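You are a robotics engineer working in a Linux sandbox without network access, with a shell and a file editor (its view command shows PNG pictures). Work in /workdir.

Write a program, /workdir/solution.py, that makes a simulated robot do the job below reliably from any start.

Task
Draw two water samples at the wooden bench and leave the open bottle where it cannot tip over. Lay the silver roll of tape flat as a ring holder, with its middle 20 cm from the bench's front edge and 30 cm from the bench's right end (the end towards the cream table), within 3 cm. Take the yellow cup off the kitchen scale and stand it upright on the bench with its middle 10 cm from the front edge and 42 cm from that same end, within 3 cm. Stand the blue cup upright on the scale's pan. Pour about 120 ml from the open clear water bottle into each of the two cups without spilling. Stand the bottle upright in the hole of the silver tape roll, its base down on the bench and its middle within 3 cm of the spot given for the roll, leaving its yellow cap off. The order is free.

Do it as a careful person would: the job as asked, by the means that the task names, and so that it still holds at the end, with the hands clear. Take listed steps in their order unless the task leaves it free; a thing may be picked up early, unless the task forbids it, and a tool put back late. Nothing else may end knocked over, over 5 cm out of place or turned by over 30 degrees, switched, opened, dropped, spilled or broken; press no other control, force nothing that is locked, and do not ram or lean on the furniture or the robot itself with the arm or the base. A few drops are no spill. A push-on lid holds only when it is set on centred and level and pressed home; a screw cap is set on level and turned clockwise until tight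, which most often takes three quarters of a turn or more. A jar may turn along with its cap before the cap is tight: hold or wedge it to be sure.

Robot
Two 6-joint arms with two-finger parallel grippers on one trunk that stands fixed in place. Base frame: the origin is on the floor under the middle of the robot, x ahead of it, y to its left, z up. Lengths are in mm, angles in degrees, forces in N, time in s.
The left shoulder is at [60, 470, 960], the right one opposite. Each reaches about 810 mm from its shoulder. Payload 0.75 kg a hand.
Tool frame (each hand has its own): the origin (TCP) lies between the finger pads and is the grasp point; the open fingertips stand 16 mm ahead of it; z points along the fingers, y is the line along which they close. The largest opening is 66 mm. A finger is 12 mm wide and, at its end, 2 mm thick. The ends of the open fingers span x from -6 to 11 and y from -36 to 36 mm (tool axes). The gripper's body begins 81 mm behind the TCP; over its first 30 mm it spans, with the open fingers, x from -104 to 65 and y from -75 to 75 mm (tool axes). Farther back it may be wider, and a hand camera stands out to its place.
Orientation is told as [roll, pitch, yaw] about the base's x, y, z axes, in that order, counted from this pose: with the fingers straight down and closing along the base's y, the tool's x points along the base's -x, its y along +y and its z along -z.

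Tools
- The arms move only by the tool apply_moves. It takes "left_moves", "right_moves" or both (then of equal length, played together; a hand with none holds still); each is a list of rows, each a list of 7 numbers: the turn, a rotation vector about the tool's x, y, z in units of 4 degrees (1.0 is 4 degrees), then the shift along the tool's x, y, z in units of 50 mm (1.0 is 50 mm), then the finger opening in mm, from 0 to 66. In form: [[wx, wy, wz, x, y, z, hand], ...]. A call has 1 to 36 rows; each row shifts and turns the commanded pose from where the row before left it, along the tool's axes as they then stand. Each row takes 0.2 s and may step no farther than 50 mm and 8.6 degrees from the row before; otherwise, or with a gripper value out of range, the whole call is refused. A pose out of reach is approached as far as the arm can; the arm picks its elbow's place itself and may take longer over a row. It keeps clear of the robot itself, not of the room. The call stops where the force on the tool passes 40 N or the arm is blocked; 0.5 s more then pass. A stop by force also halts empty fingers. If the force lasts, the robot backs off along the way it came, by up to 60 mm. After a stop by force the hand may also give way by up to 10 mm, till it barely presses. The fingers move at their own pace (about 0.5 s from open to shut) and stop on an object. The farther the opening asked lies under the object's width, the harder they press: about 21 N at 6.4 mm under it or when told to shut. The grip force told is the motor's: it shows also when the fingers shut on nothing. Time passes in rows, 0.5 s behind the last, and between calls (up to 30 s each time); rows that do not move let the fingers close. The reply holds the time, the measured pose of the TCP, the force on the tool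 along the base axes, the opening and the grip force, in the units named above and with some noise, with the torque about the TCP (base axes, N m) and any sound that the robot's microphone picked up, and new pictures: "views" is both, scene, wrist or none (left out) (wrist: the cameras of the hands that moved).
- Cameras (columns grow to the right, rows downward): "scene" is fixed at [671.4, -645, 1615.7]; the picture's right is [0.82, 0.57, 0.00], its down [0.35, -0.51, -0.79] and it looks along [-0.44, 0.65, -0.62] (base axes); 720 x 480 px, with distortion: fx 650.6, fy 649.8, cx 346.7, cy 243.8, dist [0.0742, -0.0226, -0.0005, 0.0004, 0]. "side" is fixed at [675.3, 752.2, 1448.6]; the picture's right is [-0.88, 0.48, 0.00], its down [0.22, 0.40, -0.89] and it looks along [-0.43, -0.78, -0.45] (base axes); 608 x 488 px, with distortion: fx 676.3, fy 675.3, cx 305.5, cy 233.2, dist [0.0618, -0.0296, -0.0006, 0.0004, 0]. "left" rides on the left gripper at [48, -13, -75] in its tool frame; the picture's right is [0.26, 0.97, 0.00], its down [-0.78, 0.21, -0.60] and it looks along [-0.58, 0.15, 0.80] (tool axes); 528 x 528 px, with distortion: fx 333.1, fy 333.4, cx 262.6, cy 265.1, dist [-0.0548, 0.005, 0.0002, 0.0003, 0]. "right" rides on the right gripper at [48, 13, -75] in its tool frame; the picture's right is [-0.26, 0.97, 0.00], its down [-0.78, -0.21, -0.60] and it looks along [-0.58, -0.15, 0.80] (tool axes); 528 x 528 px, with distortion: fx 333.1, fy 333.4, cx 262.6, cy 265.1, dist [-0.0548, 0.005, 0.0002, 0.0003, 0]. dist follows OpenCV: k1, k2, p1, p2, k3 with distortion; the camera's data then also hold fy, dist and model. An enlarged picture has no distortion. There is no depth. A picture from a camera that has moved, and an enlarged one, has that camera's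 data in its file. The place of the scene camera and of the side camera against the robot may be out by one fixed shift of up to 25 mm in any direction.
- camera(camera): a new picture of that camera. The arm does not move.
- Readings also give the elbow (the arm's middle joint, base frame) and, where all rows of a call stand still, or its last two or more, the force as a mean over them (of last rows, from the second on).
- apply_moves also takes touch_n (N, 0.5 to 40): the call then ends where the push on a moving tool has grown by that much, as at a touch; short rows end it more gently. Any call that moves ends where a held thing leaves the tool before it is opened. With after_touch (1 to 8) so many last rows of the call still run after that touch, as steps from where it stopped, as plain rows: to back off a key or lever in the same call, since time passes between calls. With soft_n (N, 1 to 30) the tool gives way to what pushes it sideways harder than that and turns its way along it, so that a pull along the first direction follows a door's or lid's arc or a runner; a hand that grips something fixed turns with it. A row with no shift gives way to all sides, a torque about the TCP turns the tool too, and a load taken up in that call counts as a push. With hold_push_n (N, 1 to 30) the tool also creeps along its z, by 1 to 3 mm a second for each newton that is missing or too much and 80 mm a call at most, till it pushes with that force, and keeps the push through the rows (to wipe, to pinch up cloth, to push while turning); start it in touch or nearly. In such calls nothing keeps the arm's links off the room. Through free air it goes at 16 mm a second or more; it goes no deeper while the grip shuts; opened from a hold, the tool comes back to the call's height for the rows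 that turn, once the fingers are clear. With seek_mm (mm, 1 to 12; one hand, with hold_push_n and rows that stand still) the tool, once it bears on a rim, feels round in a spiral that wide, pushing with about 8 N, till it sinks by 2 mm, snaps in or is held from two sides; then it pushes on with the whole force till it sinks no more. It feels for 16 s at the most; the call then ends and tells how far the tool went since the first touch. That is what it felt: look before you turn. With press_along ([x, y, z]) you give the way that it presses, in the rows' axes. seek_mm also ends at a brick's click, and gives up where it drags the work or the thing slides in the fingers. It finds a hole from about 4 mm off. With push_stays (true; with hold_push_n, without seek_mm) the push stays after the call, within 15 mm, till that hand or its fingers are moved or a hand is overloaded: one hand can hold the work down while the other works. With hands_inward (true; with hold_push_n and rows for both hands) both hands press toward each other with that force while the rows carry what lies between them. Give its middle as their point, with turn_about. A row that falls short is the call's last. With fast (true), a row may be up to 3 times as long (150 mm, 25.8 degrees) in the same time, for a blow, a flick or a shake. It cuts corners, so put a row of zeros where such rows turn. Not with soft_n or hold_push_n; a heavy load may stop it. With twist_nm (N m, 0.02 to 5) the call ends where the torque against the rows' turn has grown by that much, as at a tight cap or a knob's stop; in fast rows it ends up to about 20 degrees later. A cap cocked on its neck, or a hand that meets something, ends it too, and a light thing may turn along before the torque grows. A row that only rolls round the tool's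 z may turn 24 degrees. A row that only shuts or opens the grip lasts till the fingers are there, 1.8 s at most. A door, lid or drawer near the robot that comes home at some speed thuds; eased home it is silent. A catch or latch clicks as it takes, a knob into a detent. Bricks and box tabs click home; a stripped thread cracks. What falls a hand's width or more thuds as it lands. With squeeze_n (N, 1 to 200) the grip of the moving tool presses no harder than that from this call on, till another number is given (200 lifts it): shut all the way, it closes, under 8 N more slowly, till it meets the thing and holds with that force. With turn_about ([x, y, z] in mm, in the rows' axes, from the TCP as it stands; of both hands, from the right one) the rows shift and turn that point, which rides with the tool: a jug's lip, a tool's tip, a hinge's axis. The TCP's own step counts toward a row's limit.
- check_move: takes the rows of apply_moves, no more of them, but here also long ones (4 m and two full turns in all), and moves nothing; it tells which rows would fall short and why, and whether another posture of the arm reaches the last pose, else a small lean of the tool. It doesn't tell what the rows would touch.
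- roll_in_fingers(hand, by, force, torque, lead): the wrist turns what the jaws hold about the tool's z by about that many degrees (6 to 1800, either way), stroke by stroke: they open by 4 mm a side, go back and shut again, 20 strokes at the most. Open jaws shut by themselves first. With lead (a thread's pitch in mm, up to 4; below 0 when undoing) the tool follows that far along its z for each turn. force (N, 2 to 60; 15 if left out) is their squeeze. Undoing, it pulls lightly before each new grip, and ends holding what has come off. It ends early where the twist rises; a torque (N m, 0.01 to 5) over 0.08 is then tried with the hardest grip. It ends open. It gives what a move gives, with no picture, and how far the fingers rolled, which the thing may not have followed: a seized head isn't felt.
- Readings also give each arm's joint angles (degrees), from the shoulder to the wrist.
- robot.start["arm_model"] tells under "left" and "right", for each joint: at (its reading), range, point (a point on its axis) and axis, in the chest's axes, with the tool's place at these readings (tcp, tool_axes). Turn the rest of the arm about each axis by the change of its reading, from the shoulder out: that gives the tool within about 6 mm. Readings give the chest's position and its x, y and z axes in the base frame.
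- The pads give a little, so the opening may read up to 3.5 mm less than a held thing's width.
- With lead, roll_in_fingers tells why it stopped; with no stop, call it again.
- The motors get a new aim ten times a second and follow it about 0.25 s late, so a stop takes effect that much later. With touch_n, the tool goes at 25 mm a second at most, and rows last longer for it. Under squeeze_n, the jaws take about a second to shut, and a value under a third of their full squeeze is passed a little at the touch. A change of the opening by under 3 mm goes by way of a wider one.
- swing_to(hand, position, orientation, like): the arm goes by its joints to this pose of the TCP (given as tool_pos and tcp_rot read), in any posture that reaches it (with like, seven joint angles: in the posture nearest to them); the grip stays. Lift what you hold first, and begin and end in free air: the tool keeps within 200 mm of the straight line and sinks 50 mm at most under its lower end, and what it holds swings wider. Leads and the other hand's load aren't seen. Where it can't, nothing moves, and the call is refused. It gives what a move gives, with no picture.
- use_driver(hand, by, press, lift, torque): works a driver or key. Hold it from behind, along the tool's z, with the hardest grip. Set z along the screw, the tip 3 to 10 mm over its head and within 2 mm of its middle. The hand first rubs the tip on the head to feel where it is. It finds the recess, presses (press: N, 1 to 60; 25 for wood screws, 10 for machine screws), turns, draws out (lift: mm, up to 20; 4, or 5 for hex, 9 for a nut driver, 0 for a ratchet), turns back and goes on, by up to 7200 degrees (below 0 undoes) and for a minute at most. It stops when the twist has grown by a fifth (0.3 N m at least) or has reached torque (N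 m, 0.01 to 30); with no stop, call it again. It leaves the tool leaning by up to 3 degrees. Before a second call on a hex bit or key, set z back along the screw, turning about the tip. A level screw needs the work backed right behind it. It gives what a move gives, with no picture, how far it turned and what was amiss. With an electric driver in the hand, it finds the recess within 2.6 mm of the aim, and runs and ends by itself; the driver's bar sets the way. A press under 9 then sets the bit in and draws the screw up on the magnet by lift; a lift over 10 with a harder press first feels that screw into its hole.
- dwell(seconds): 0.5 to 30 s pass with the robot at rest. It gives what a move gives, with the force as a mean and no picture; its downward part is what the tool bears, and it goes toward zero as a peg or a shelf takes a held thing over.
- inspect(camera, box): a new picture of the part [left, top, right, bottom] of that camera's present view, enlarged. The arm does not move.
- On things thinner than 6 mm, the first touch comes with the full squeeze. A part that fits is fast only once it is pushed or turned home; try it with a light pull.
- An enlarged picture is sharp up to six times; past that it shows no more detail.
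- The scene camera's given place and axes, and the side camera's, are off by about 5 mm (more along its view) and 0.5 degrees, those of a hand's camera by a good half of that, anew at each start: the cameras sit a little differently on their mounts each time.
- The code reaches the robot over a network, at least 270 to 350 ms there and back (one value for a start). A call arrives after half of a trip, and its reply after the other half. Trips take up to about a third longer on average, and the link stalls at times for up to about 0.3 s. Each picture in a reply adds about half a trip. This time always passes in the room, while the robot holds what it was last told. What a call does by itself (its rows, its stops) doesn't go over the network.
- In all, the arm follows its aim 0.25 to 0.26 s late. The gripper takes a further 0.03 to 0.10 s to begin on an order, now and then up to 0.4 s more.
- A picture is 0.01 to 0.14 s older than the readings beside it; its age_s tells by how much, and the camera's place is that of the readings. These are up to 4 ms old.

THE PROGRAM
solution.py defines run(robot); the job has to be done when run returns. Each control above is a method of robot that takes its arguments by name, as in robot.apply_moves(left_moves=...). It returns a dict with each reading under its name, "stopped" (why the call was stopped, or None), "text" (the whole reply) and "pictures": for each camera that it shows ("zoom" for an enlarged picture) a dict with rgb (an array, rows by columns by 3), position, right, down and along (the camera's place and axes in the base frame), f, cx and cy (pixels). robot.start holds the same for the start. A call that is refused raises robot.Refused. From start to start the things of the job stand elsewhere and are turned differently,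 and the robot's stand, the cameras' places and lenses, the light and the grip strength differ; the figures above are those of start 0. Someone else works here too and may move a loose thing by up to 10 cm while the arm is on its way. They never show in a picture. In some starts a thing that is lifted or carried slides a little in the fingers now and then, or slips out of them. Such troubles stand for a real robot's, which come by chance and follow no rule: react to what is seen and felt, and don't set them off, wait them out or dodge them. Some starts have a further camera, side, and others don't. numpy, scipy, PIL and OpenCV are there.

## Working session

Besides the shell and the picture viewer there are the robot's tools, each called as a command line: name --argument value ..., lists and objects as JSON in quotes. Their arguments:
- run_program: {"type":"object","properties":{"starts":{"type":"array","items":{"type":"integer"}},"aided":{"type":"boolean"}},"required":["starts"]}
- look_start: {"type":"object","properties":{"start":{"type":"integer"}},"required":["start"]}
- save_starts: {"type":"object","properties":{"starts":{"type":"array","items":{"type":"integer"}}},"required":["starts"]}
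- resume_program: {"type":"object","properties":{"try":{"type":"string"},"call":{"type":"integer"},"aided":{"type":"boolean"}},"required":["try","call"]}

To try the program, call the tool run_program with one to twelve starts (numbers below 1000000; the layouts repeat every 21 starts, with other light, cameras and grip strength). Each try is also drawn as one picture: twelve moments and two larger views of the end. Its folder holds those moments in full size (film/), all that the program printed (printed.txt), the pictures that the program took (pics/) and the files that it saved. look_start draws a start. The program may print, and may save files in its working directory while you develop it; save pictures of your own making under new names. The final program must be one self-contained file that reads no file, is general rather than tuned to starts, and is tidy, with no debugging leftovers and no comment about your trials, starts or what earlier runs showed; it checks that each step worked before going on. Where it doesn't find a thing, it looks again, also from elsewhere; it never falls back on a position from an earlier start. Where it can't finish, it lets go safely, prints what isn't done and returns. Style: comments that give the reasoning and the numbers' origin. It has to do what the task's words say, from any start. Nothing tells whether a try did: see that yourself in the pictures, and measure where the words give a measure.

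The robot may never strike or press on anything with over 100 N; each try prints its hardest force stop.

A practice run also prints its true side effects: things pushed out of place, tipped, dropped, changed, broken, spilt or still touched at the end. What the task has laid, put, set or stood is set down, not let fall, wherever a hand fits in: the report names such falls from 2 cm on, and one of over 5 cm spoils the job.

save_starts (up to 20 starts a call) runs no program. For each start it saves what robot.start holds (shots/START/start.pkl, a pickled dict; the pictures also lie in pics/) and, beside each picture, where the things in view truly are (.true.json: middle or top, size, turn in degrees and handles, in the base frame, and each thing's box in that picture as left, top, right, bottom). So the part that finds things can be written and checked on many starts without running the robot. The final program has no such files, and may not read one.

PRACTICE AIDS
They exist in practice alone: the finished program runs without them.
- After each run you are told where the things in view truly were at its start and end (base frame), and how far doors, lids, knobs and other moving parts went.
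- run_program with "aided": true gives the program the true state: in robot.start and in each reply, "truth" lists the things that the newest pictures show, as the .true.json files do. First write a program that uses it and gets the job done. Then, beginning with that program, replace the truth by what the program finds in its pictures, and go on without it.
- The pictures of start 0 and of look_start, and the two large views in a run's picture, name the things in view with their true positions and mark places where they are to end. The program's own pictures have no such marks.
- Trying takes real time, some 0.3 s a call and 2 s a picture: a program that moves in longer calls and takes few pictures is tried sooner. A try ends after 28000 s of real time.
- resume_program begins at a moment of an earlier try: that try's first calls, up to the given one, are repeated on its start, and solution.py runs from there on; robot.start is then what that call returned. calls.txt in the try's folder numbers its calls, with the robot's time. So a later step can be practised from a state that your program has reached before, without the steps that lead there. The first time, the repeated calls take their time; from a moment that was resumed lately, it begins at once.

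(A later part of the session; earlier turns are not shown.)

```bash
cd /workdir; cat dev/p7_job.py
```

```text
# ---------------------------------------------------------------------------------------------
# The job
# ---------------------------------------------------------------------------------------------
SPOTS = {"tape": ("bench", TAPE_SPOT), "yellow": ("bench", YELLOW_SPOT),
         "blue": ("scale", PAN_MIDDLE)}
NEAR_ENOUGH = 15.0      # of the 30 mm allowed; the rest covers the error in seeing and the hole
MOST_STEPS, MOST_MISHAPS = 50, 12   # the job has twelve steps; the others are for mishaps

# Where a thing may be set aside, in the bench's axes: round the job's spots, and on the strip
# in front of the scale. And how far from its shoulder an arm's elbow lets it grasp with ease.
SPARE_PLACES = [*itertools.product(range(60, 300, 20), range(160, 470, 20)),
                *itertools.product([45], range(500, 570, 20))]
PINCH_RANGE, BOTTLE_RANGE = (300, 620), (400, 760)

# Pouring is a roll of the wrist alone, which the arm does smoothly. At its end the lip is short
# of the cup's middle, so that the stream has the far half to land in, and a little above the rim.
LIP_SHORT, LIP_ABOVE = 12.0, 21.0
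FIRST_DROP, GRAMS_PER_DEGREE = 77.5, 20.0   # read off the scale while tilting the full bottle
DRY_TILT = 62.0
# Water goes on running after the display is read: these shares of the last gain are still to
# come if the bottle stays as it is, and if it is righted at once.
RUN_ON, RUN_ON_RIGHTED = 0.55, 0.15

# Places from which the hands survey the bench before anything is known: (hand, TCP, yaw). The
# fingers point down and stay above the bottle's height.
SURVEY = [("right", (290, -215, 1190), 50), ("left", (255, 190, 1190), -55),
          ("left", (340, 270, 1190), -70), ("right", (330, -330, 1190), 68),
          ("right", (360, -380, 1190), -120), ("right", (330, -440, 1190), -100),
          ("right", (290, -215, 1190), 20), ("left", (255, 190, 1190), -25),
          ("right", (340, -270, 1190), -95)]
WORKPLACE = np.array([430.0, -50.0, 960.0]), 270.0   # middle and radius of what both arms reach
WANTED = ("yellow", "scale", "blue", "tape", "bottle", "bench")


class Job(Handler):
    def __init__(self, robot):
        super().__init__(robot)
        self.empty = {}             # what the scale showed before each cup was filled
        self.surveys = 0
        self.views = {hand: [self.eyes.first[hand]] for hand in HANDS}
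        self.lookouts = []          # further poses from which the left hand could watch
        self.rim_hits = 0

    def goal(self, name):
        return self.world.spot(*SPOTS[name])

    def knows_all(self):
        return all(map(self.world.knows, WANTED))

    def seek(self, pictures, names):
        for name in names:
            if not self.world.knows(name) and (name != "scale" or self.world.knows("yellow")):
                self.world.locate(name, pictures)

    def survey(self):
        """Look from the next place for what is still unknown, learning that arm's errors."""
        if self.surveys == len(SURVEY):
            raise Trouble("could not find the " + ", the ".join(
                TITLE[name] for name in WANTED if not self.world.knows(name)))
        hand, place, yaw = SURVEY[self.surveys]
        self.surveys += 1
        self.arms[hand].swing((np.array(place, float), aim(yaw, 88)))
        pictures = self.eyes.take([hand])
        self.views[hand] += pictures
        if len(self.views[hand]) == 3:
            self.eyes.learn_mount(self.views[hand])
        self.eyes.study(pictures)
        self.seek(pictures, WANTED if yaw < -90 else WANTED[:5])

    # ----- placing ---------------------------------------------------------------------------

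    def free_spot(self, name):
        """The nearest place among the job's spots where a thing is in nobody's way."""
        world, shoulder = self.world, self.arm_for[name].linkage.shoulder
        others = [other for other in LOOSE if other != name]
        taken = [(self.place_of(other), widest(other)) for other in others]
        taken += [(self.goal(other), widest(other)) for other in others if other in SPOTS]
        taken += [(world.spot("scale", (x, y)), 40) for x in (-70, 0, 70) for y in (-45, 0, 45)]
        nearest, farthest = PINCH_RANGE if name in PINCH else BOTTLE_RANGE

        def rating(local):
            here = world.spot("bench", local)
            gap = min(norm((here - place)[:2]) - radius - widest(name) for place, radius in taken)
            awkward = max(nearest - norm(here - shoulder), norm(here - shoulder) - farthest, 0)
            return gap > 5, min(gap, 45) - awkward - norm(here - self.place_of(name)) / 20

        return "bench", max(SPARE_PLACES, key=rating)

    def bring(self, name, spot):
        """One step toward having a thing at a spot; what is in the way goes first."""
        if "bottle" in self.world.holder:
            if name == "tape":
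                return self.put("bottle", self.free_spot("bottle"))
            return self.holster()
        for other in LOOSE:
            gap = min(norm((self.place_of(other) - at)[:2]) - widest(other) - widest(name)
                      for at in (self.world.spot(*spot), self.place_of(name)))
            if other != name and gap < 4:
                return self.put(other, self.free_spot(other))
        return self.put(name, spot)

    def watch(self, points, others, distance):
        """Bring the left hand's camera to where it sees these points while the right hand works."""
        left = self.arms["left"]
        self.lookouts = self.eyes.viewpoints(left, np.array(points), distance, others + [None])[::3]
        if self.lookouts:
            left.travel(self.lookouts.pop(0))

    def holster(self):
        """Lower the bottle through the roll's hole onto the bench. The fingers stay shut."""
        right = self.arms["right"]
        self.grasp("bottle")
        hole = self.place_of("tape")
        yaw = self.best_yaw("bottle", hole)

        # The hole is 5.7 mm wider all round. After hitting the rim, it is felt for 5 mm to one
        # side; steps of 137 degrees spread the tries evenly.
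        aside = 5 * level(137 * self.rim_hits) * (self.rim_hits > 0)

        def over_hole(height=OVER_ROLL):
            return self.tool_for("bottle", self.place_of("tape") + aside + height * UP, yaw)

        rim = [hole + TAPE_H * UP + 50 * level(a) for a in range(0, 360, 45)]
        self.watch(rim + [hole + 130 * UP],
                   way_through([right.pose(), over_hole(), over_hole(0)], 60), 280)
        self.carry("bottle", over_hole, HANDS)
        if not self.is_placed("tape"):
            return
        right.settle(over_hole(), 1.2)
        inside = over_hole(TAPE_H - 18)
        right.move(inside, speed=20)
        if right.pose()[0][2] > inside[0][2] + 5:   # going freely, it ends within 3 mm
            self.rim_hits += 1
            raise Mishap("right", "the bottle has come down on the roll's rim")
        self.check_hold("bottle", HANDS)
        if not self.bottle_in_roll():
            raise Mishap("right", "the bottle has not gone into the hole")
        self.lower("bottle", self.place_of("tape") + aside)

    # ----- pouring ---------------------------------------------------------------------------

    def weigh(self):
        """The grams on the scale's display, read by the left hand's camera."""
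        world = self.world
        for tries in range(1, 13):
            picture = self.eyes.zoom("left", world.spot("scale", DISPLAY_MIDDLE), 60)
            if picture:
                world.fit([picture], ["scale"], (8, 4, 3))
                grams = read_display(picture, world.pose("left"), world.pose("scale"))
                if grams is not None:
                    return grams
            if tries % 3 == 0 and self.lookouts:
                self.arms["left"].travel(self.lookouts.pop(0))
                self.eyes.study(self.eyes.take(["left"]))
        raise Trouble("the scale's display can't be read")

    def lip(self, tool):
        """The lowest point of the tilted bottle's mouth, at this pose of the tool."""
        foot, axes = compose(tool, self.world.local("bottle"))
        return foot + BOTTLE_H * axes[:, 2] - LIP_R * UP

    def brim(self):
        """The tilt at which the water that is left stands at the lip."""
        return FIRST_DROP + sum(self.poured.values()) / GRAMS_PER_DEGREE

    def last_tilt(self, cup):
        """The tilt at which a cup will have got its sample."""
        return self.brim() + (SAMPLE - self.poured[cup]) / GRAMS_PER_DEGREE

    def pouring_pose(self, cup, yaw, tilt):
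        """The tool's pose with the bottle tilted by a roll toward the left of yaw."""
        foot, axes = self.world.local("bottle")
        upright = aim(yaw, BOTTLE_DIP, -heading(-axes[:, 2]))
        last = upright @ about_z(-self.last_tilt(cup))
        offset = ((CUP_H + LIP_ABOVE) * UP - LIP_SHORT * level(yaw + 90)
                  - self.lip((np.zeros(3), last)))
        # A bottle that is held high starts higher, for its foot to clear the scale.
        raised = max(LIFT - (offset + upright @ foot)[2], 0) * ramp(tilt, DRY_TILT, 0)
        return self.place_of(cup) + offset + raised * UP, upright @ about_z(-tilt)

    def pouring_way(self, cup, yaw):
        return [self.pouring_pose(cup, yaw, tilt)
                for tilt in np.linspace(0, self.last_tilt(cup) + 2, 9)]

    def plan_pour(self, cup):
        """The heading of the hand that gives the most room and the easiest posture."""
        right, options = self.arms["right"], []
        bearing = right.bearing(self.place_of(cup))
        for yaw in bearing + np.arange(-40, 31, 4):
            way = self.pouring_way(cup, yaw)
            room = right.room(way, others=[self.home["left"]])
            options.append((min(room, 14) + right.ease(way[0]), room, yaw))
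        _, room, yaw = best_of(options)
        if room < 3:
            raise Trouble(f"there is no room to pour into the {TITLE[cup]}")
        return yaw

    def pour(self, cup):
        """Fill a cup on the scale, tilting in small steps until the display shows the sample."""
        right, world = self.arms["right"], self.world
        if norm(self.place_of(cup) - self.goal("blue")) > 45:     # not wholly on the pan
            self.bring(cup, SPOTS["blue"])
            return
        self.grasp("bottle")
        yaw, expected = self.plan_pour(cup), self.standing()

        def over_cup(tilt):
            self.check_places({cup: expected[cup]}, "right")
            return self.pouring_pose(cup, yaw, tilt)

        def tilt():
            return lean(world.pose("bottle")[1])

        def check_aim():
            if not self.check_hold("bottle", HANDS):
                raise Mishap("right", "it is not clear where the bottle's mouth is")

        def gain():
            before, self.poured[cup] = self.poured[cup], self.weigh() - self.empty[cup]
            return self.poured[cup] - before

        display = [world.spot("scale", np.add(DISPLAY_MIDDLE, np.multiply(DISPLAY_HALF, corner)))
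                   + UP for corner in itertools.product((-1, 1), repeat=2)]
        self.watch(display + [expected[cup] + (CUP_H + 25) * UP] * 2,
                   self.pouring_way(cup, yaw)[::2], 230)
        self.sight(self.arms["left"], cup)
        self.check_places(expected, "right")
        if cup not in self.empty:
            self.empty[cup] = self.weigh()
        self.carry("bottle", lambda: over_cup(0), HANDS)
        right.move(over_cup(DRY_TILT))
        check_aim()
        right.settle(over_cup(DRY_TILT), 3)
        right.roll(tilt() - self.brim() + 2, 7.5)
        while True:
            seen, missed = world.fit(self.eyes.take(HANDS), ["bottle", cup], (5, 3))
            if missed or "bottle" not in seen:
                check_aim()
            # The bottle may slide in the fingers; that the arm rises as it empties is harmless.
            off = over_cup(tilt())[0] - right.pose()[0]
            gained = gain()
            missing = SAMPLE - self.poured[cup]
            if missing - RUN_ON_RIGHTED * gained < 4:
                break
            if tilt() > self.brim() + 8:
                raise Trouble("no water arrives on the scale")
            if norm(off[:2]) > 8 or not -20 < off[2] < 8:
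                right.move(shifted(right.pose(), off), speed=20)
            right.roll(-np.clip(0.8 * (missing - RUN_ON * gained) / GRAMS_PER_DEGREE, 0, 3), 3)
        right.roll(tilt() - DRY_TILT, 10)
        right.move(self.pouring_pose(cup, yaw, 0))
        gain()
        print(f"The {TITLE[cup]} holds {self.poured[cup]} ml.")

    # ----- the whole -------------------------------------------------------------------------

    def is_placed(self, name):
        if name in self.world.holder or not self.knows_all():
            return False
        if name == "bottle":
            return self.is_placed("tape") and self.bottle_in_roll()
        return norm(self.place_of(name) - self.goal(name)) < NEAR_ENOUGH

    def withdraw(self):
        """Take the hands away from the things."""
        for hand in HANDS:
            self.park(hand)
        self.look_over()

    def look_over(self):
        """See with the fixed cameras whether everything is still where it was left."""
        if self.world.knows("bench"):
            self.eyes.study(self.eyes.take([], self.world.spot("bench", (170, 420)), 280))

    def undone(self):
        """What is left to do, in order: (words, a step toward it)."""
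        def placing(name, words):
            return self.is_placed(name), words, lambda: self.bring(name, SPOTS[name])

        def filling(cup):
            full = self.poured[cup] > 0.9 * SAMPLE
            return full, f"fill the {TITLE[cup]}", lambda: self.pour(cup)

        clear = all(norm(self.arms[hand].pose()[0] - self.home[hand][0]) < 40 for hand in HANDS)
        items = [(self.surveys >= 5 and self.knows_all(), "find the things", self.survey),
                 placing("tape", "lay the roll at its spot"), filling("yellow"),
                 placing("yellow", "stand the yellow cup at its spot"),
                 placing("blue", "stand the blue cup on the scale"), filling("blue"),
                 (self.is_placed("bottle"), "stand the bottle in the roll", self.holster),
                 (clear, "take the hands clear", self.withdraw)]
        return [(words, step) for done, words, step in items if not done]

    def work(self):
        self.seek(self.eyes.take([], *WORKPLACE), WANTED[:5])
        upset, mishaps = None, 0
        for _ in range(MOST_STEPS):
            if not self.undone():
                return
            try:
                if upset:
                    self.recover(upset)
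                    upset = None
                else:
                    self.undone()[0][1]()
            except Mishap as mishap:
                upset, mishaps = mishap.hand, mishaps + 1
                if mishaps > MOST_MISHAPS:
                    break
                print(f"Going back a step: {mishap}.")
        raise Trouble("there were too many mishaps")

    def let_go(self):
        """Set down what the hands hold, and take them away. What can't be set down is kept."""
        def bears(name):
            return self.world.load[self.arm_for[name].hand] > 0

        for name in filter(bears, list(self.world.holder)):
            attempt(self.recover, self.arm_for[name].hand)
            if name == "bottle" and self.is_placed("tape"):
                attempt(self.holster)
            if bears(name):
                attempt(self.put, name, self.free_spot(name))
            if bears(name):
                attempt(self.lower, name, self.world.on_support(self.place_of(name)))
        for hand, arm in self.arms.items():
            if self.world.load[hand]:
                print(f"The {hand} hand still holds the {TITLE[self.engaged[hand]]}.")
            elif attempt(self.release, hand) or hand not in self.engaged:
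                attempt(arm.travel, self.home[hand])
        self.look_over()


def attempt(step, *arguments):
    """Whether a step went through; if not, the reason is printed."""
    try:
        step(*arguments)
        return True
    except (Mishap, Trouble) as reason:
        print(f"Stopped: {reason}.")
        return False


def run(robot):
    job = Job(robot)
    for _ in range(2):      # fresh grasps and fresh looks may cure what stopped the first go
        if attempt(job.work):
            break
        job.let_go()
    left = [words for words, _ in job.undone()]
    print("Not done: " + "; ".join(left) + "." if left else "The job is done.")
```

```bash
cd /workdir; cat dev/p4_arm.py dev/p5_eyes.py; cat dev/force_e.py dev/tail.py
```

```text
# ---------------------------------------------------------------------------------------------
# Moving an arm
# ---------------------------------------------------------------------------------------------
ROW_S, ROW_MM, ROW_DEG, MOST_ROWS = 0.2, 50.0, 4.0, 36      # the units and limits of apply_moves
REST_ROWS = 3           # the soft joints creep on for about a second after a move
ROOMY = 25.0            # more clearance than this makes a way no better
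CEILING = BENCH_Z + BOTTLE_H + 30   # above this a hand passes over everything within its reach
NO_WAY = -1000.0
SWING_SPEED = 20.0      # degrees a second; faster, the joints' friction nears the force stop
BENT = 12.0             # degrees from straight at which the wrist still follows rows safely
ASTRAY = 90.0, 10.0     # mm and degrees from the command: twice what the loaded arm sags

# The joints are soft and have friction, so a command has to lead the angle that is wanted.
# Fitted to the differences between commands and readings, joint by joint from the waist out.
SAG = np.array([0, 0.165, 0.095, 0.3, 0.25, 0])             # degrees per N m of weight
FRICTION = np.array([0.14, 0.52, 0.28, 0.3, 0.22, 0.26])    # degrees, the way the joint turns
DRAG = np.array([0, 0.058, 0.02, 0, 0, 0])                  # more of that per N m
LOAD_COUNTS = 1.6       # a load makes the arm sag this much more than its own weight does
# Reversing a heavy joint jolts the arm, which is not worth it for less than this many degrees.
TRIFLE = np.array([0.04, 0.13, 0.1, 0.1, 0.08, 0.08])


def gap_to(points, pose, solid):
    """How far points are from a thing; below zero inside it."""
    local = (points - pose[0]) @ pose[1]
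    radius, bottom, top = np.array(solid, float).T[..., None]
    out = norm(local[:, :2]) - radius
    over = np.maximum(bottom - local[:, 2], local[:, 2] - top)
    return np.where((out > 0) & (over > 0), np.hypot(out, over), np.maximum(out, over)).min(0)


def hull(name):
    """Points on a thing's surface, in its own axes."""
    spokes = np.array([level(a) for a in range(0, 360, 20)])
    return np.vstack([radius * spokes + h * UP for radius, bottom, top in SOLIDS[name]
                      for h in np.linspace(bottom, top, 2 + int(top - bottom) // 25)])


def way_through(poses, step=25.0):
    """Poses along straight lines through the given ones, at most step mm or step / 3 deg apart."""
    way = [poses[0]]
    for a, b in zip(poses, poses[1:]):
        count = math.ceil(max(norm(b[0] - a[0]), 3 * norm(turn_between(a[1], b[1])), 1e-6) / step)
        way += [between(a, b, (i + 1) / count) for i in range(count)]
    return way


def eased(seconds, rest=REST_ROWS):
    """For each row the share of a move that is done by then, starting and stopping gently."""
    count = max(math.ceil(seconds / ROW_S), 1)
    share = np.minimum(np.arange(1, count + 1 + rest) / count, 1)
    return share ** 2 * (3 - 2 * share)


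class Arm:
    """Moves one tool to true poses, which the World turns into readings."""

    def __init__(self, robot, world, hand):
        self.robot, self.world, self.hand = robot, world, hand
        self.other = HANDS[1 - HANDS.index(hand)]
        self.linkage = world.linkage[hand]
        self.command, self.opening = world.read[hand], OPEN
        self.sense = np.zeros(6, int)   # the way in which each joint last turned: 1 or -1
        self.extra = np.zeros((3, 6))   # lead found missing lately, in rows indexed by sense

    def pose(self):
        return self.world.tool(self.hand)

    def bearing(self, place):
        """The heading of a place from the shoulder: the wrist is straightest when aimed so."""
        return heading(place - self.linkage.shoulder)

    # ----- planning --------------------------------------------------------------------------

    def joints_along(self, way, near=0.0, planning=True):
        """Joint readings along a way; None if it leaves the reach or whirls the wrist round.

        Plans keep further from the limits, to leave something for later corrections.
        """
        margin, straightest = (8, 42) if planning else (0, 12)
        path = []
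        for pose in way:
            joints = self.world.joints_for(self.hand, pose, near)
            if joints is None or (abs(joints - self.linkage.limits.mean(1))
                                  > np.ptp(self.linkage.limits, axis=1) / 2 - margin).any():
                return None
            if joints[2] < straightest or (path and abs(joints - path[-1]).max() > 60):
                return None
            path.append(joints)
            near = joints[3]
        return path

    def clearance(self, way, opening=None, touching=(), load=None, others=None):
        """The least gap, along a way, from this arm and its load to everything else.

        touching names things that the arm may touch; load is (name, pose in the tool's axes).
        """
        world, gaps = self.world, [ROOMY]
        carried = [name for name, hand in world.holder.items() if hand == self.hand]
        if load is None and carried:
            load = carried[0], world.local(carried[0])
        things = {name: pose for name, pose in world.poses().items()
                  if name in SOLIDS and name not in (*touching, *carried, load and load[0])}
        middles, radii = map(np.concatenate, zip(*(world.balls(self.hand, pose, opening)
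                                                   for pose in way)))
        for beside in others or [None]:
            far_middles, far_radii = world.balls(self.other, beside)
            gaps.append((norm(middles[:, None] - far_middles) - radii[:, None] - far_radii).min()
                        - 15)   # the arms' own planner wants more room than things need
        if load:
            surface = np.vstack([place + hull(load[0]) @ axes.T
                                 for place, axes in (compose(pose, load[1]) for pose in way)])
            middles, radii = np.vstack([middles, surface]), np.pad(radii, (0, len(surface)))
        gaps += [(gap_to(middles, pose, SOLIDS[name]) - radii).min()
                 for name, pose in things.items()]
        return min(*gaps, (middles[:, 2] - radii - world.on_support(middles)[:, 2]).min())

    def room(self, poses, near=0.0, planning=True, **options):
        """The clearance along lines through these poses; NO_WAY if the arm can't follow them."""
        way = way_through(poses)
        path = self.joints_along(way, near, planning)
        if path is None or min(joints[4] * np.sign(path[0][4]) for joints in path) < 6:
            return NO_WAY   # a wrist that passes straight, or nearly, whirls round
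        return self.clearance(way, **options)

    def ease(self, pose):
        """A rating of the posture, up to 0.

        The joints' friction shows as force on the tool, the more so the straighter the elbow and
        the wrist are; with both nearly straight it can set off the force stop by itself.
        """
        joints = self.world.joints_for(self.hand, pose, 0)
        if joints is None:
            return NO_WAY
        return min(joints[2] - 72, 0) / 3 + min(abs(joints[4]) - 20, 0) / 2

    def above(self, pose, ceiling, near=0.0):
        """A pose up and back from this one, from which the hand can swing over everything."""
        bearing, options = self.bearing(pose[0]), []
        for pitch, back in itertools.product((0, 20), range(0, 201, 25)):
            high = pose[0] - back * level(bearing), turn(pitch * level(bearing - 90)) @ pose[1]
            middles, radii = self.world.balls(self.hand, high)
            high = shifted(high, max(0, ceiling - (middles[:, 2] - radii)[:-10].min()) * UP)
            room = min(self.room([pose, high], near, planning=False), self.room([high]), 12)
            options.append((room + self.ease(high) / 5 - pitch / 20 - back / 200, high))
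        return best_of(options)[1]

    # ----- moving ----------------------------------------------------------------------------

    def joints_at(self, pose, near):
        joints = self.world.joints_for(self.hand, pose, near)
        if joints is None:
            raise Trouble(f"the {self.hand} arm can't reach where it has to go")
        return joints

    def command_for(self, joints):
        """The command that brings the joints to these readings, coming the way they last turned."""
        torque = self.linkage.torque(joints, LOAD_COUNTS * self.world.load[self.hand])
        lead = self.sense * (FRICTION + DRAG * abs(torque)) - SAG * torque
        return self.linkage.forward(joints + lead + self.extra[self.sense, range(6)])[0]

    def order(self, control, command, **arguments):
        """Call a control that is to end with this commanded pose, and check that it did."""
        try:
            reply = control(**arguments)
        except self.robot.Refused as refusal:
            raise Trouble(f"the {self.hand} arm refused to move: {refusal}") from refusal
        self.world.note(reply)
        self.command, read = command, self.world.read[self.hand]
        off = norm(np.array([read[0] - command[0], turn_between(read[1], command[1])]))
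        if reply["stopped"] or "out of reach" in reply["text"] or (off > ASTRAY).any():
            self.command = read
            raise Mishap(self.hand, reply["stopped"] or f"the {self.hand} arm fell short")

    def jump(self, joints):
        """Go a short way by swing_to. If it refuses, nothing has changed and rows have to do."""
        place, axes = command = self.command_for(joints)
        angles = Rotation.from_matrix(axes @ FINGERS_DOWN).as_euler("xyz", degrees=True)
        with contextlib.suppress(Trouble):
            self.order(self.robot.swing_to, command, hand=self.hand, position=place.tolist(),
                       orientation=angles.tolist(), like=np.insert(joints, 2, 0).tolist())

    def send(self, commands):
        """Command these poses, one a row or, where a step is too long for that, more.

        Rows are steps from the robot's own commanded pose, which is unknown after a call that
        has ended early. swing_to takes a pose outright, so a jump on the spot makes it known.
        """
        commands = way_through([self.command, *commands])[1:]
        for first in range(0, len(commands), MOST_ROWS):
            rows, (place, axes) = [], self.command
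            for pose in commands[first:first + MOST_ROWS]:
                rows.append([*(turn_between(axes, pose[1]) @ axes / ROW_DEG).tolist(),
                             *((pose[0] - place) @ axes / ROW_MM).tolist(), self.opening])
                place, axes = pose
            try:
                self.order(self.robot.apply_moves, (place, axes), **{self.hand + "_moves": rows})
            except Mishap:
                self.sense[:] = self.extra[:] = 0
                self.jump(self.world.joints[self.hand])
                raise

    def follow(self, path, times, rest=REST_ROWS):
        """Take the joints through these readings at about these times."""
        at = eased(times[-1], rest) * times[-1]
        commands, turned_at, sense = [], path[0], self.sense
        for joints in np.transpose([np.interp(at, times, angles) for angles in zip(*path)]):
            change = np.where(abs(joints - turned_at) > TRIFLE, joints - turned_at, 0)
            turned_at = turned_at + change
            sense = np.where(change, np.sign(change), sense).astype(int)
            self.sense += np.sign(sense - self.sense)   # a reversal takes two rows
            self.extra *= np.exp(-abs(change) / 30)
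            commands.append(self.command_for(joints))
        self.send(commands)
        if rest:    # what the joints that moved fell short by is added to their lead
            short = path[-1] - self.joints_at(self.pose(), path[-1][3])
            self.extra[self.sense, range(6)] += short * (turned_at != path[0])
            self.extra = self.extra.clip(-1.5, 1.5)

    def move(self, *poses, speed=80.0, rest=REST_ROWS):
        """Run along lines through these poses; for the speed, 4 mm count as one degree."""
        way = way_through([self.pose(), *poses], 8)
        path = self.joints_along(way, self.world.joints[self.hand][3], planning=False)
        if path is None:
            raise Trouble(f"the {self.hand} arm can't reach where it has to go")
        lengths = np.cumsum([0] + [max(norm(b[0] - a[0]), 4 * norm(turn_between(a[1], b[1])), 1e-6)
                                   for a, b in zip(way, way[1:])])
        self.follow(path, lengths / speed, rest)

    def sweep(self, joints, rest=REST_ROWS):
        """Turn each joint evenly to these readings."""
        start = self.world.joints[self.hand]
        self.follow((start, joints), (0, max(abs(joints - start).max() / SWING_SPEED, 2)), rest)

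    def swing(self, pose, near=0.0):
        """Go to a pose by the joints; unlike a line, this may pass the straight wrist.

        Rows can stick where the wrist is straight, so that short stretch is left to swing_to.
        For more than that, swing_to doesn't keep close enough to a known way.
        """
        start, end = self.world.joints[self.hand], self.joints_at(pose, near)
        if start[4] * end[4] < 0:
            shares = (abs(start[4]) + np.array([-BENT, BENT])) / abs(end[4] - start[4])
            before, after = start + np.outer(shares.clip(0, 1), end - start)
            self.sweep(before, rest=0)
            self.jump(after)
        self.sweep(end)

    def roll(self, by, speed):
        """Turn the last joint alone; the others keep their commands and so stay as they are."""
        place, axes = self.command
        self.sense[5] = np.sign(by * self.linkage.sign[5]) or self.sense[5]
        self.send([(place, axes @ about_z(by * share))
                   for share in eased(abs(by) / speed, 2 * REST_ROWS)])

    def settle(self, pose, within=1.5, tries=4):
        """Correct until the tool is there; within may differ along the tool's three axes."""
        for _ in range(tries):
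            place, axes = self.pose()
            if ((abs((pose[0] - place) @ axes) < within).all()
                    and norm(turn_between(axes, pose[1])) < 0.8):
                return
            self.move(pose, speed=40)

    def grip(self, opening):
        """Set the fingers, and give them a second to get there."""
        self.opening = float(opening)
        self.send([self.command] * 5)

    def travel(self, pose):
        """Take the empty hand to a pose: straight if there is room, else over everything."""
        here, near = self.pose(), self.world.joints[self.hand][3]
        if (self.room([here, pose], near, planning=False) > self.clearance([here, pose]) - 3
                and abs(self.joints_along(way_through([here, pose]), near, False)[-1][3]) < 90):
            self.move(pose)
            return
        last = self.joints_at(pose, 0)[3]
        for ceiling in CEILING + np.array([0, 40, 80]):     # a swing sags between its ends
            out, back = self.above(here, ceiling, near), self.above(pose, ceiling)
            path = np.linspace(self.joints_at(out, near), self.joints_at(back, last), 16)
            if self.clearance([self.linkage.forward(joints)[0] for joints in path]) > 12:
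                break
        if norm(out[0] - here[0]) > 1:
            self.move(out, rest=0)
        self.swing(back, last)
        if norm(back[0] - pose[0]) > 1:
            self.move(pose)
# ---------------------------------------------------------------------------------------------
# Looking
# ---------------------------------------------------------------------------------------------
STRAY = 130.0           # others move things by up to 100 mm
SIGHT = about_y(-19)[:, 2]  # in the tool's axes, the line of sight that the fingers hide least


class Eyes:
    """Takes pictures and keeps the World up to date with them."""

    def __init__(self, robot, world):
        self.robot, self.world = robot, world
        self.first = {camera: world.picture(camera, data)
                      for camera, data in robot.start["pictures"].items()}
        self.fixed = [camera for camera in self.first if camera not in HANDS]

    def snap(self, camera):
        return self.world.picture(camera, self.robot.camera(camera=camera)["pictures"][camera])

    def zoom(self, camera, point, radius):
        """An enlarged picture of what lies within radius of a point; None if it is out of view."""
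        eye, whole = self.world.pose(camera), self.first[camera]
        middle = whole.project(eye, point)
        half = radius * whole.focal[0] / norm(point - eye[0])
        box = np.clip([middle - half, middle + half], 0, whole.size).astype(int)
        if (box[1] - box[0] < 0.7 * half).any() or (point - eye[0]) @ eye[1][:, 2] < 0:
            return None
        reply = self.robot.inspect(camera=camera, box=box.ravel().tolist())
        return self.world.picture(camera, reply["pictures"]["zoom"])

    def take(self, cameras, point=None, radius=190):
        """Pictures from these cameras and, if a point is given, of it from the fixed ones."""
        zooms = [self.zoom(camera, point, radius) for camera in self.fixed if point is not None]
        return [self.snap(camera) for camera in cameras] + list(filter(None, zooms))

    def learn_mount(self, pictures):
        """See from where a hand's own fingers are in its pictures how its camera is mounted.

        Taking each pixel at its lightest removes dark things behind them that have like edges.
        """
        merged = copy.copy(pictures[0])
        merged.rgb = np.max([picture.rgb for picture in pictures], 0)
        self.world.fit([merged], ["fingers"])

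    def study(self, pictures, afresh=None):
        """Fit all things, and seek those that have gone. Returns the names of the things seen.

        The thing named afresh is sought without trusting that it has stayed in its place.
        """
        world = self.world
        standing = [name for name in world.poses() if name not in world.holder]
        for picture in pictures:
            if picture.camera in HANDS:
                world.realign(picture.camera, [picture], standing, witnesses=2)
        seen, missed = world.fit(pictures, [name for name in world.poses() if name != afresh])
        for name in missed + [afresh]:
            if name in LOOSE + ("scale",) and name not in world.holder:
                if world.locate(name, pictures, STRAY):
                    seen.append(name)
        return seen

    def viewpoint(self, hand, point, distance, yaw, down):
        """The tool's pose from which its camera has a point in plain view at this distance."""
        axes = aim(yaw, down)
        return point - axes @ (distance * SIGHT + self.world.local(hand)[0]), axes

    def viewpoints(self, arm, points, distance, others=None):
        """Poses for watching these points, the best first: roomy, steep, with nothing between."""
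        world, middle, rated = self.world, np.mean(points, 0), []
        poses = world.poses()
        arms = [world.balls(arm.other, beside) for beside in others or [None]]
        for farther, off, down in itertools.product((0, 50, 110), (0, -20, 20, -40, 40),
                                                    (85, 70, 55, 40)):
            pose = self.viewpoint(arm.hand, middle, distance + farther, arm.bearing(middle) + off,
                                  down)
            eye = compose(pose, world.local(arm.hand))[0]
            shown = world.unhidden(None, eye, points, poses)
            for middles, radii in arms:
                shown &= ~behind_balls(eye, points, middles, radii)
            room = arm.room([pose], others=others)
            if room > 10:
                rated.append((room + 60 * shown.mean() + (down - abs(off) - farther) / 10, pose))
        return [pose for _, pose in sorted(rated, key=lambda option: -option[0])]



# forced: each of bottle, yellow, blue is let fall once in its first carry
_rng = np.random.default_rng()
_todo, _armed = {'bottle', 'yellow', 'blue'}, {}
_route = Job.route
def _forced_route(j, arm, end):
    name = j.engaged[arm.hand]
    if name in _todo:
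        _todo.remove(name); _armed[arm.hand] = name
    return _route(j, arm, end)
Job.route = _forced_route
_send = Arm.send
def _forced_send(a, commands):
    name = _armed.pop(a.hand, None)
    if not name:
        return _send(a, commands)
    w = a.world
    def edge(c):
        foot = compose(c, w.local(name))[0] + a.pose()[0] - a.command[0]
        return (abs(foot - w.pose('scale')[0])[:2] - SCALE_HALF).max()
    ok = [i for i in range(3, len(commands) - 4) if name == 'bottle' or not -22 < edge(commands[i]) < 48]
    k = int(_rng.choice(ok))
    _send(a, commands[:k + 1])
    say('STAGED DROP', name, k, len(commands), w.pose(name)[0], round(edge(commands[k])))
    a.grip(66 if name == 'bottle' else 14); a.grip(0)
    if name == 'bottle' or w.opening[a.hand] > 1:
        return _send(a, commands[k + 1:])
    raise Mishap(a.hand, 'the held thing left the tool (staged)')
Arm.send = _forced_send


# ======================= development only =======================
import pickle, time, sys, os, traceback
np.set_printoptions(precision=1, suppress=True, linewidth=200)
DEV = dict(replay=None, upto=0, draw=True)
#DEVCONF
def _pack(r):
    r = dict(r)
    r['pictures'] = {c: dict(d, rgb=cv2.imencode('.png', d['rgb'])[1].tobytes()) for c, d in (r.get('pictures') or {}).items()}
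    return r
def _unpack(r):
    r = dict(r)
    r['pictures'] = {c: dict(d, rgb=cv2.imdecode(np.frombuffer(d['rgb'], np.uint8), 1)) for c, d in r['pictures'].items()}
    return r
def load_log(path):
    out = []
    with open(path, 'rb') as f:
        while True:
            try: out.append(pickle.load(f))
            except EOFError: return out
class EndOfLog(BaseException): pass
class Rec:
    def __init__(self, robot, replay=None, upto=0, out='.'):
        self.real, self.n, self.out, self.t = robot, 0, out, 0
        self.old = load_log(replay)[:upto + 1] if replay else []
        self.Refused = robot.Refused if robot else type('Refused', (Exception,), {})
        self.start = _unpack(self.old[0][2]) if self.old else robot.start
        if DEV.get('noside'): self.start = dict(self.start, pictures={c: d for c, d in self.start['pictures'].items() if c != 'side'})
        self.file = open(out + '/calls.pkl', 'wb') if robot else None
        self.save('start', {}, self.start)
        self.txt = open(out + '/log.txt', 'w')
    def save(self, name, kw, r):
        if self.file: pickle.dump((name, kw, _pack(r) if isinstance(r, dict) else r), self.file); self.file.flush()
    def __getattr__(self, name):
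        def call(**kw):
            if self.n + 1 < len(self.old):
                self.n += 1
                oname, okw, r = self.old[self.n]
                if oname != name or okw.get('camera') != kw.get('camera'):
                    say('REPLAY DIVERGES', oname, name); raise EndOfLog
                if isinstance(r, str): self.save(name, kw, r); raise self.Refused(r)
                r = _unpack(r)
            elif self.real is None: raise EndOfLog
            else:
                try: r = getattr(self.real, name)(**kw)
                except self.Refused as e:
                    self.n += 1; self.save(name, kw, str(e)); say('REFUSED', name, e); raise
                self.n += 1
            self.save(name, kw, r)
            self.t = r.get('time_s', self.t)
            for h in HANDS:
                if h + '_ft_force' in r: FORCE[h] = norm(np.array(r[h + '_ft_force']))
            if r.get('stopped'): say('STOPPED', r['stopped'])
            if r.get('sound') or 'icrophone' in r.get('text', '') or 'ound' in r.get('text', ''):
                say('TEXT', [l for l in r['text'].splitlines() if 'ound' in l or 'icrophone' in l])
            return r
        return call
REC = None; FORCE = {}
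def say(*a): print(f'{REC.n:3d} {REC.t:5.0f}s', *a, file=REC.txt, flush=True)
def brief(v):
    if isinstance(v, Arm): return v.hand
    if isinstance(v, Picture): return v.camera
    if isinstance(v, tuple) and len(v) == 2 and isinstance(v[1], np.ndarray) and v[1].shape == (3, 3):
        z = v[1][:, 2]; return f'{np.round(v[0])}y{heading(z):.0f}d{-math.degrees(math.asin(np.clip(z[2],-1,1))):.0f}'
    if isinstance(v, (list, tuple)): return '[' + ','.join(map(brief, v[:6])) + ']'
    if isinstance(v, (float, np.floating)): return f'{v:.2f}'
    return str(v)
def spy(cls, name, after=None, before=False):
    f = getattr(cls, name, None)
    if f is None: return
    def g(self, *a, **k):
        if before: say('>>', name, *map(brief, a))
        r = f(self, *a, **k)
        if after: after(self, r, *a, **k)
        return r
    setattr(cls, name, g)
#DBG
def _fit(w, r, pictures, names=None, *a):
    held = ' '.join(f'{n}@{w.local(n)[0]} foot{w.pose(n)[0]} lean{lean(w.pose(n)[1]):.1f}' for n in w.holder if n in r[0])
    one = f'{names[0]}={w.pose(names[0])[0]}' if names and len(names) == 1 and names[0] != 'fingers' else ''
    say('  fit', brief(pictures), 'seen', ','.join(r[0]), *(['MISSED', r[1]] if r[1] else []), one, held)
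    if DEV['draw']:
        os.makedirs(REC.out + '/ov', exist_ok=True)
        for p in pictures: cv2.imwrite(f'{REC.out}/ov/{p.n:03d}_{p.camera}.jpg', overlay(w, p), [1, 85])
def _err(a, pose):
    p, R = a.pose(); return f'err{(p - pose[0]) @ R} {norm(turn_between(R, pose[1])):.1f}deg q{a.world.joints[a.hand].round().astype(int)} F{FORCE.get(a.hand, 0):.0f}'
spy(World, 'picture', lambda w, r, *a: setattr(r, 'n', REC.n))
spy(World, 'fit', _fit)
TALLIES = []
spy(World, 'solve', lambda w, r, *a: TALLIES.append(r[2]))
def _tal(t): return ','.join(f'{n[:2]}{a:.0f}/{b:.0f}' for n, (a, b) in t.items() if b)
_realign = World.realign
def realign(w, hand, pictures, names, witnesses):
    TALLIES.clear(); s0 = w.state; p0 = w.tool(hand)[0]
    r = _realign(w, hand, pictures, names, witnesses)
    say('  check', hand, brief(pictures), ' -> '.join(map(_tal, TALLIES)), '' if r else 'BAD', '' if norm(w.tool(hand)[0] - p0) < 0.01 else f'REALIGNED {w.tool(hand)[0] - p0}')
    return r
World.realign = realign
_slide = World.let_slide
def let_slide(w, name, picture):
    TALLIES.clear(); r = _slide(w, name, picture)
    say('  seat', name, ' '.join(f'{t[name][0]:.0f}' for t in TALLIES), f'of {TALLIES[0][name][1]:.0f}', '' if r else 'UNSEATED'); return r
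World.let_slide = let_slide
spy(World, 'search', lambda w, r, name, *a, **k: say('  search', name, brief(r[0]), brief(r[1][0])))
spy(Arm, 'move', lambda a, r, *p, **k: say('  move', a.hand, brief(p[-1]), _err(a, p[-1])))
spy(Arm, 'roll', lambda a, r, by, sp: say('  roll', round(by,2), 'q', a.world.joints[a.hand], a.pose()[0]))
spy(Arm, 'swing', lambda a, r, p, *n: say('  swing', a.hand, brief(p), _err(a, p)))
spy(Arm, 'grip', lambda a, r, o: say('  grip', a.hand, o, '->', a.world.opening[a.hand]))
for _n in ('put', 'straddle', 'reach_round_bottle', 'pour', 'lower', 'release', 'holster', 'recover', 'withdraw', 'let_go'): spy(Job, _n, before=True)
for _n in ('plan_pinch', 'choose_pinch', 'plan_pour', 'best_yaw', 'route', 'weigh'): spy(Job, _n, (lambda n: lambda j, r, *a, **k: say(' ', n, '->', brief(r)))(_n))
spy(Mishap, '__init__', lambda m, r, h, words: say('MISHAP', h, words))
spy(Job, '__init__', lambda j, r, *a: globals().update(JOB=j))
_run = run
def run(robot, out='.'):
    global REC
    REC = Rec(robot, DEV['replay'], DEV['upto'], out)
    t0 = time.process_time()
    try: _run(REC)
    except EndOfLog: pass
    except Exception:
        say(traceback.format_exc()); print(traceback.format_exc()[-600:])
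    w = JOB.world
    say('END cpu', round(time.process_time() - t0), *(f'{n}{p[0]}' for n, p in w.poses().items()))
    for h in HANDS: say(h, 'mount', w.block(h), 'off', w.block((h, 'offsets')), 'give', w.block((h, 'give')), 'base', w.block((h, 'base')))
```

```bash
cd /workdir; ls runs | tail -12; ls runs/035_start452; cat runs/035_start452/printed.txt | head -40; grep -nE "STAGED|REALIGNED|BAD|MISSED|MISHAP|STOPPED|grip" runs/035_start452/log.txt | cut -c1-200 | head -70
```

```text
034_start530
034_start531
034_start532
034_start542
034_start548
034_start557
035_start443
035_start444
035_start447
035_start451
035_start452
035_start455
calls.pkl
calls.txt
film
film.png
log.txt
ov
pics
printed.txt
solution.py
Going back a step: the bottle has slipped.
The yellow cup holds 116 ml.
Going back a step: the held thing left the tool (staged).
Going back a step: the yellow cup has slipped.
Going back a step: the held thing left the tool (staged).
Going back a step: the fingers have missed the blue cup.
Going back a step: the fingers have missed the blue cup.
Going back a step: the fingers have missed the blue cup.
Going back a step: the fingers have missed the blue cup.
Going back a step: the fingers have missed the blue cup.
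Going back a step: the fingers have missed the blue cup.
Going back a step: the fingers have missed the blue cup.
Going back a step: the fingers have missed the blue cup.
Stopped: there were too many mishaps.
Going back a step: the fingers have missed the blue cup.
Going back a step: the fingers have missed the blue cup.
Going back a step: the fingers have missed the blue cup.
Going back a step: the fingers have missed the blue cup.
Going back a step: the fingers have missed the blue cup.
Going back a step: the fingers have missed the blue cup.
Going back a step: the fingers have missed the blue cup.
Going back a step: the fingers have missed the blue cup.
Going back a step: the fingers have missed the blue cup.
Going back a step: the fingers have missed the blue cup.
Going back a step: the fingers have missed the blue cup.
Going back a step: the fingers have missed the blue cup.
Stopped: there were too many mishaps.
Not done: stand the blue cup on the scale; fill the blue cup.
45: 23    55s   grip right 48.0 -> 47.9
50: 28    65s   grip right 0 -> 17.0
68: 41    85s   grip right 48.0 -> 47.9
97: 65   126s   grip right 0 -> 58.7
112: 75   139s STAGED DROP bottle 3 9 [551.9 -49.8 932.3] 32
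113: 76   141s   grip right 66 -> 66.2
114: 77   143s   grip right 0 -> 58.0
120: 82   145s MISHAP right the bottle has slipped
123: 83   149s   grip right 66.0 -> 66.2
152:105   179s   grip right 0 -> 58.4
244:177   282s   grip left 36.0 -> 36.0
247:180   288s   grip left 0 -> 7.1
255:185   294s STAGED DROP yellow 4 25 [486.4  51.2 940.9] -68
256:186   296s   grip left 14 -> 14.0
257:187   298s   grip left 0 -> 0.0
258:187   298s MISHAP left the held thing left the tool (staged)
263:191   301s   fit [left,scene,side] seen tape,blue,bottle,scale MISSED ['yellow']  
265:191   301s   fit [left,scene,side] seen  MISSED ['yellow'] yellow=[494.1  45.9 961.2] 
268:191   301s MISHAP left the yellow cup has slipped
271:192   305s   grip left 36.0 -> 36.2
293:206   322s   grip left 36.0 -> 36.1
297:210   330s   grip left 0 -> 6.6
316:223   350s   grip left 36.0 -> 36.2
338:237   369s   grip left 36.0 -> 35.9
342:241   377s   grip left 0 -> 5.1
350:246   386s STAGED DROP blue 14 24 [476.6  64.5 939.2] -82
351:247   388s   grip left 14 -> 13.5
352:248   390s   grip left 0 -> 0.0
353:248   390s MISHAP left the held thing left the tool (staged)
358:252   391s   fit [left,scene,side] seen tape,yellow,bottle,scale,bench MISSED ['blue']  
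366:256   396s   fit [left,scene,side] seen tape,yellow,bottle,scale MISSED ['blue']  
368:256   396s   check left [scene,side] bl10/46 -> bl21/24  REALIGNED [-42.2 -27.9 -17.6]
376:262   411s   grip left 36.0 -> 36.0
379:267   416s   check left [left] ta5/33,bl6/28,bo1/15,sc1/5,be1/1 -> ta8/37,bl9/26,bo1/14,sc2/5,be1/2 BAD 
389:271   420s   check left [left] ta6/45,bl4/17,bo0/36,sc2/6,be1/1 -> ta6/36,bl2/14,bo1/33,sc2/5,be1/2 BAD 
394:275   425s   check left [left] ta3/25,bl7/25,bo0/14,sc3/5 -> ta4/24,bl5/26,bo1/15,sc1/5 BAD 
398:276   429s   grip left 36.0 -> 36.1
401:279   435s   grip left 0 -> 0.0
402:279   435s MISHAP left the fingers have missed the blue cup
405:280   438s   grip left 36.0 -> 36.1
408:285   443s   check left [left] ta4/36,ye1/3,bl3/22,bo1/26,sc2/7 -> ta9/33,ye1/3,bl4/21,bo1/27,sc2/6 BAD 
418:289   447s   check left [left] ta1/47,bl1/17,bo1/37,sc2/6,be1/1 -> ta4/41,bl2/17,bo1/36,sc2/6,be1/1 BAD 
423:293   451s   check left [left] ta3/24,bl8/26,bo1/14,sc2/5 -> ta5/24,bl10/25,bo1/13,sc4/5 BAD 
427:294   456s   grip left 36.0 -> 35.8
431:298   464s   grip left 0 -> 0.0
432:298   464s MISHAP left the fingers have missed the blue cup
435:299   466s   grip left 36.0 -> 36.0
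438:304   471s   check left [left] ta7/42,ye0/5,bl8/22,bo1/27,sc1/6 -> ta8/37,ye1/3,bl5/20,bo1/27,sc2/6 BAD 
448:308   475s   check left [left] ta2/44,bl1/17,bo0/36,sc1/6,be1/1 -> ta2/45,ye0/1,bl1/17,bo0/38,sc1/6,be1/1 BAD 
453:312   479s   check left [left] ta6/24,bl11/28,bo0/13,sc1/5 -> ta6/26,bl11/25,bo0/12,sc2/5 BAD 
457:313   483s   grip left 36.0 -> 36.2
461:317   491s   grip left 0 -> 0.0
462:317   491s MISHAP left the fingers have missed the blue cup
465:318   493s   grip left 36.0 -> 36.1
468:323   498s   check left [left] ta5/39,ye0/4,bl3/23,bo1/25,sc1/7 -> ta6/44,ye1/4,bl9/23,bo1/25,sc1/7 BAD 
478:327   502s   check left [left] ta2/42,bl4/16,bo0/36,sc2/6,be2/2 -> ta3/31,bl0/14,bo1/36,sc2/7,be1/1 BAD 
483:331   507s   check left [left] ta5/24,bl8/27,bo0/13,sc1/5 -> ta5/22,bl9/25,bo2/13,sc1/5 BAD 
487:332   511s   grip left 36.0 -> 36.0
491:336   519s   grip left 0 -> 0.3
492:336   519s MISHAP left the fingers have missed the blue cup
495:337   521s   grip left 36.0 -> 36.0
498:342   526s   check left [left] ta7/39,ye0/5,bl4/22,bo1/28,sc1/6 -> ta7/43,ye1/3,bl9/22,bo1/27,sc2/6 BAD 
508:346   530s   check left [left] ta2/42,bl1/15,bo0/36,sc2/6,be2/2 -> ta0/36,ye1/3,bl2/17,bo1/39,sc2/6 BAD 
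513:350   534s   check left [left] ta5/24,bl11/27,bo1/13,sc1/5 -> ta6/24,bl10/25,bo1/12,sc4/5 BAD 
517:351   539s   grip left 36.0 -> 36.0
523:357   550s   grip left 0 -> 0.0
524:357   550s MISHAP left the fingers have missed the blue cup
527:358   552s   grip left 36.0 -> 36.2
530:363   557s   check left [left] ta5/37,ye1/3,bl6/22,bo1/30,sc1/6 -> ta7/38,ye0/2,bl5/20,bo1/29,sc2/6 BAD 
540:367   561s   check left [left] ta2/43,bl3/17,bo0/36,sc2/6,be1/1 -> ta1/35,bl4/17,bo0/38,sc1/6,be1/1 BAD 
```

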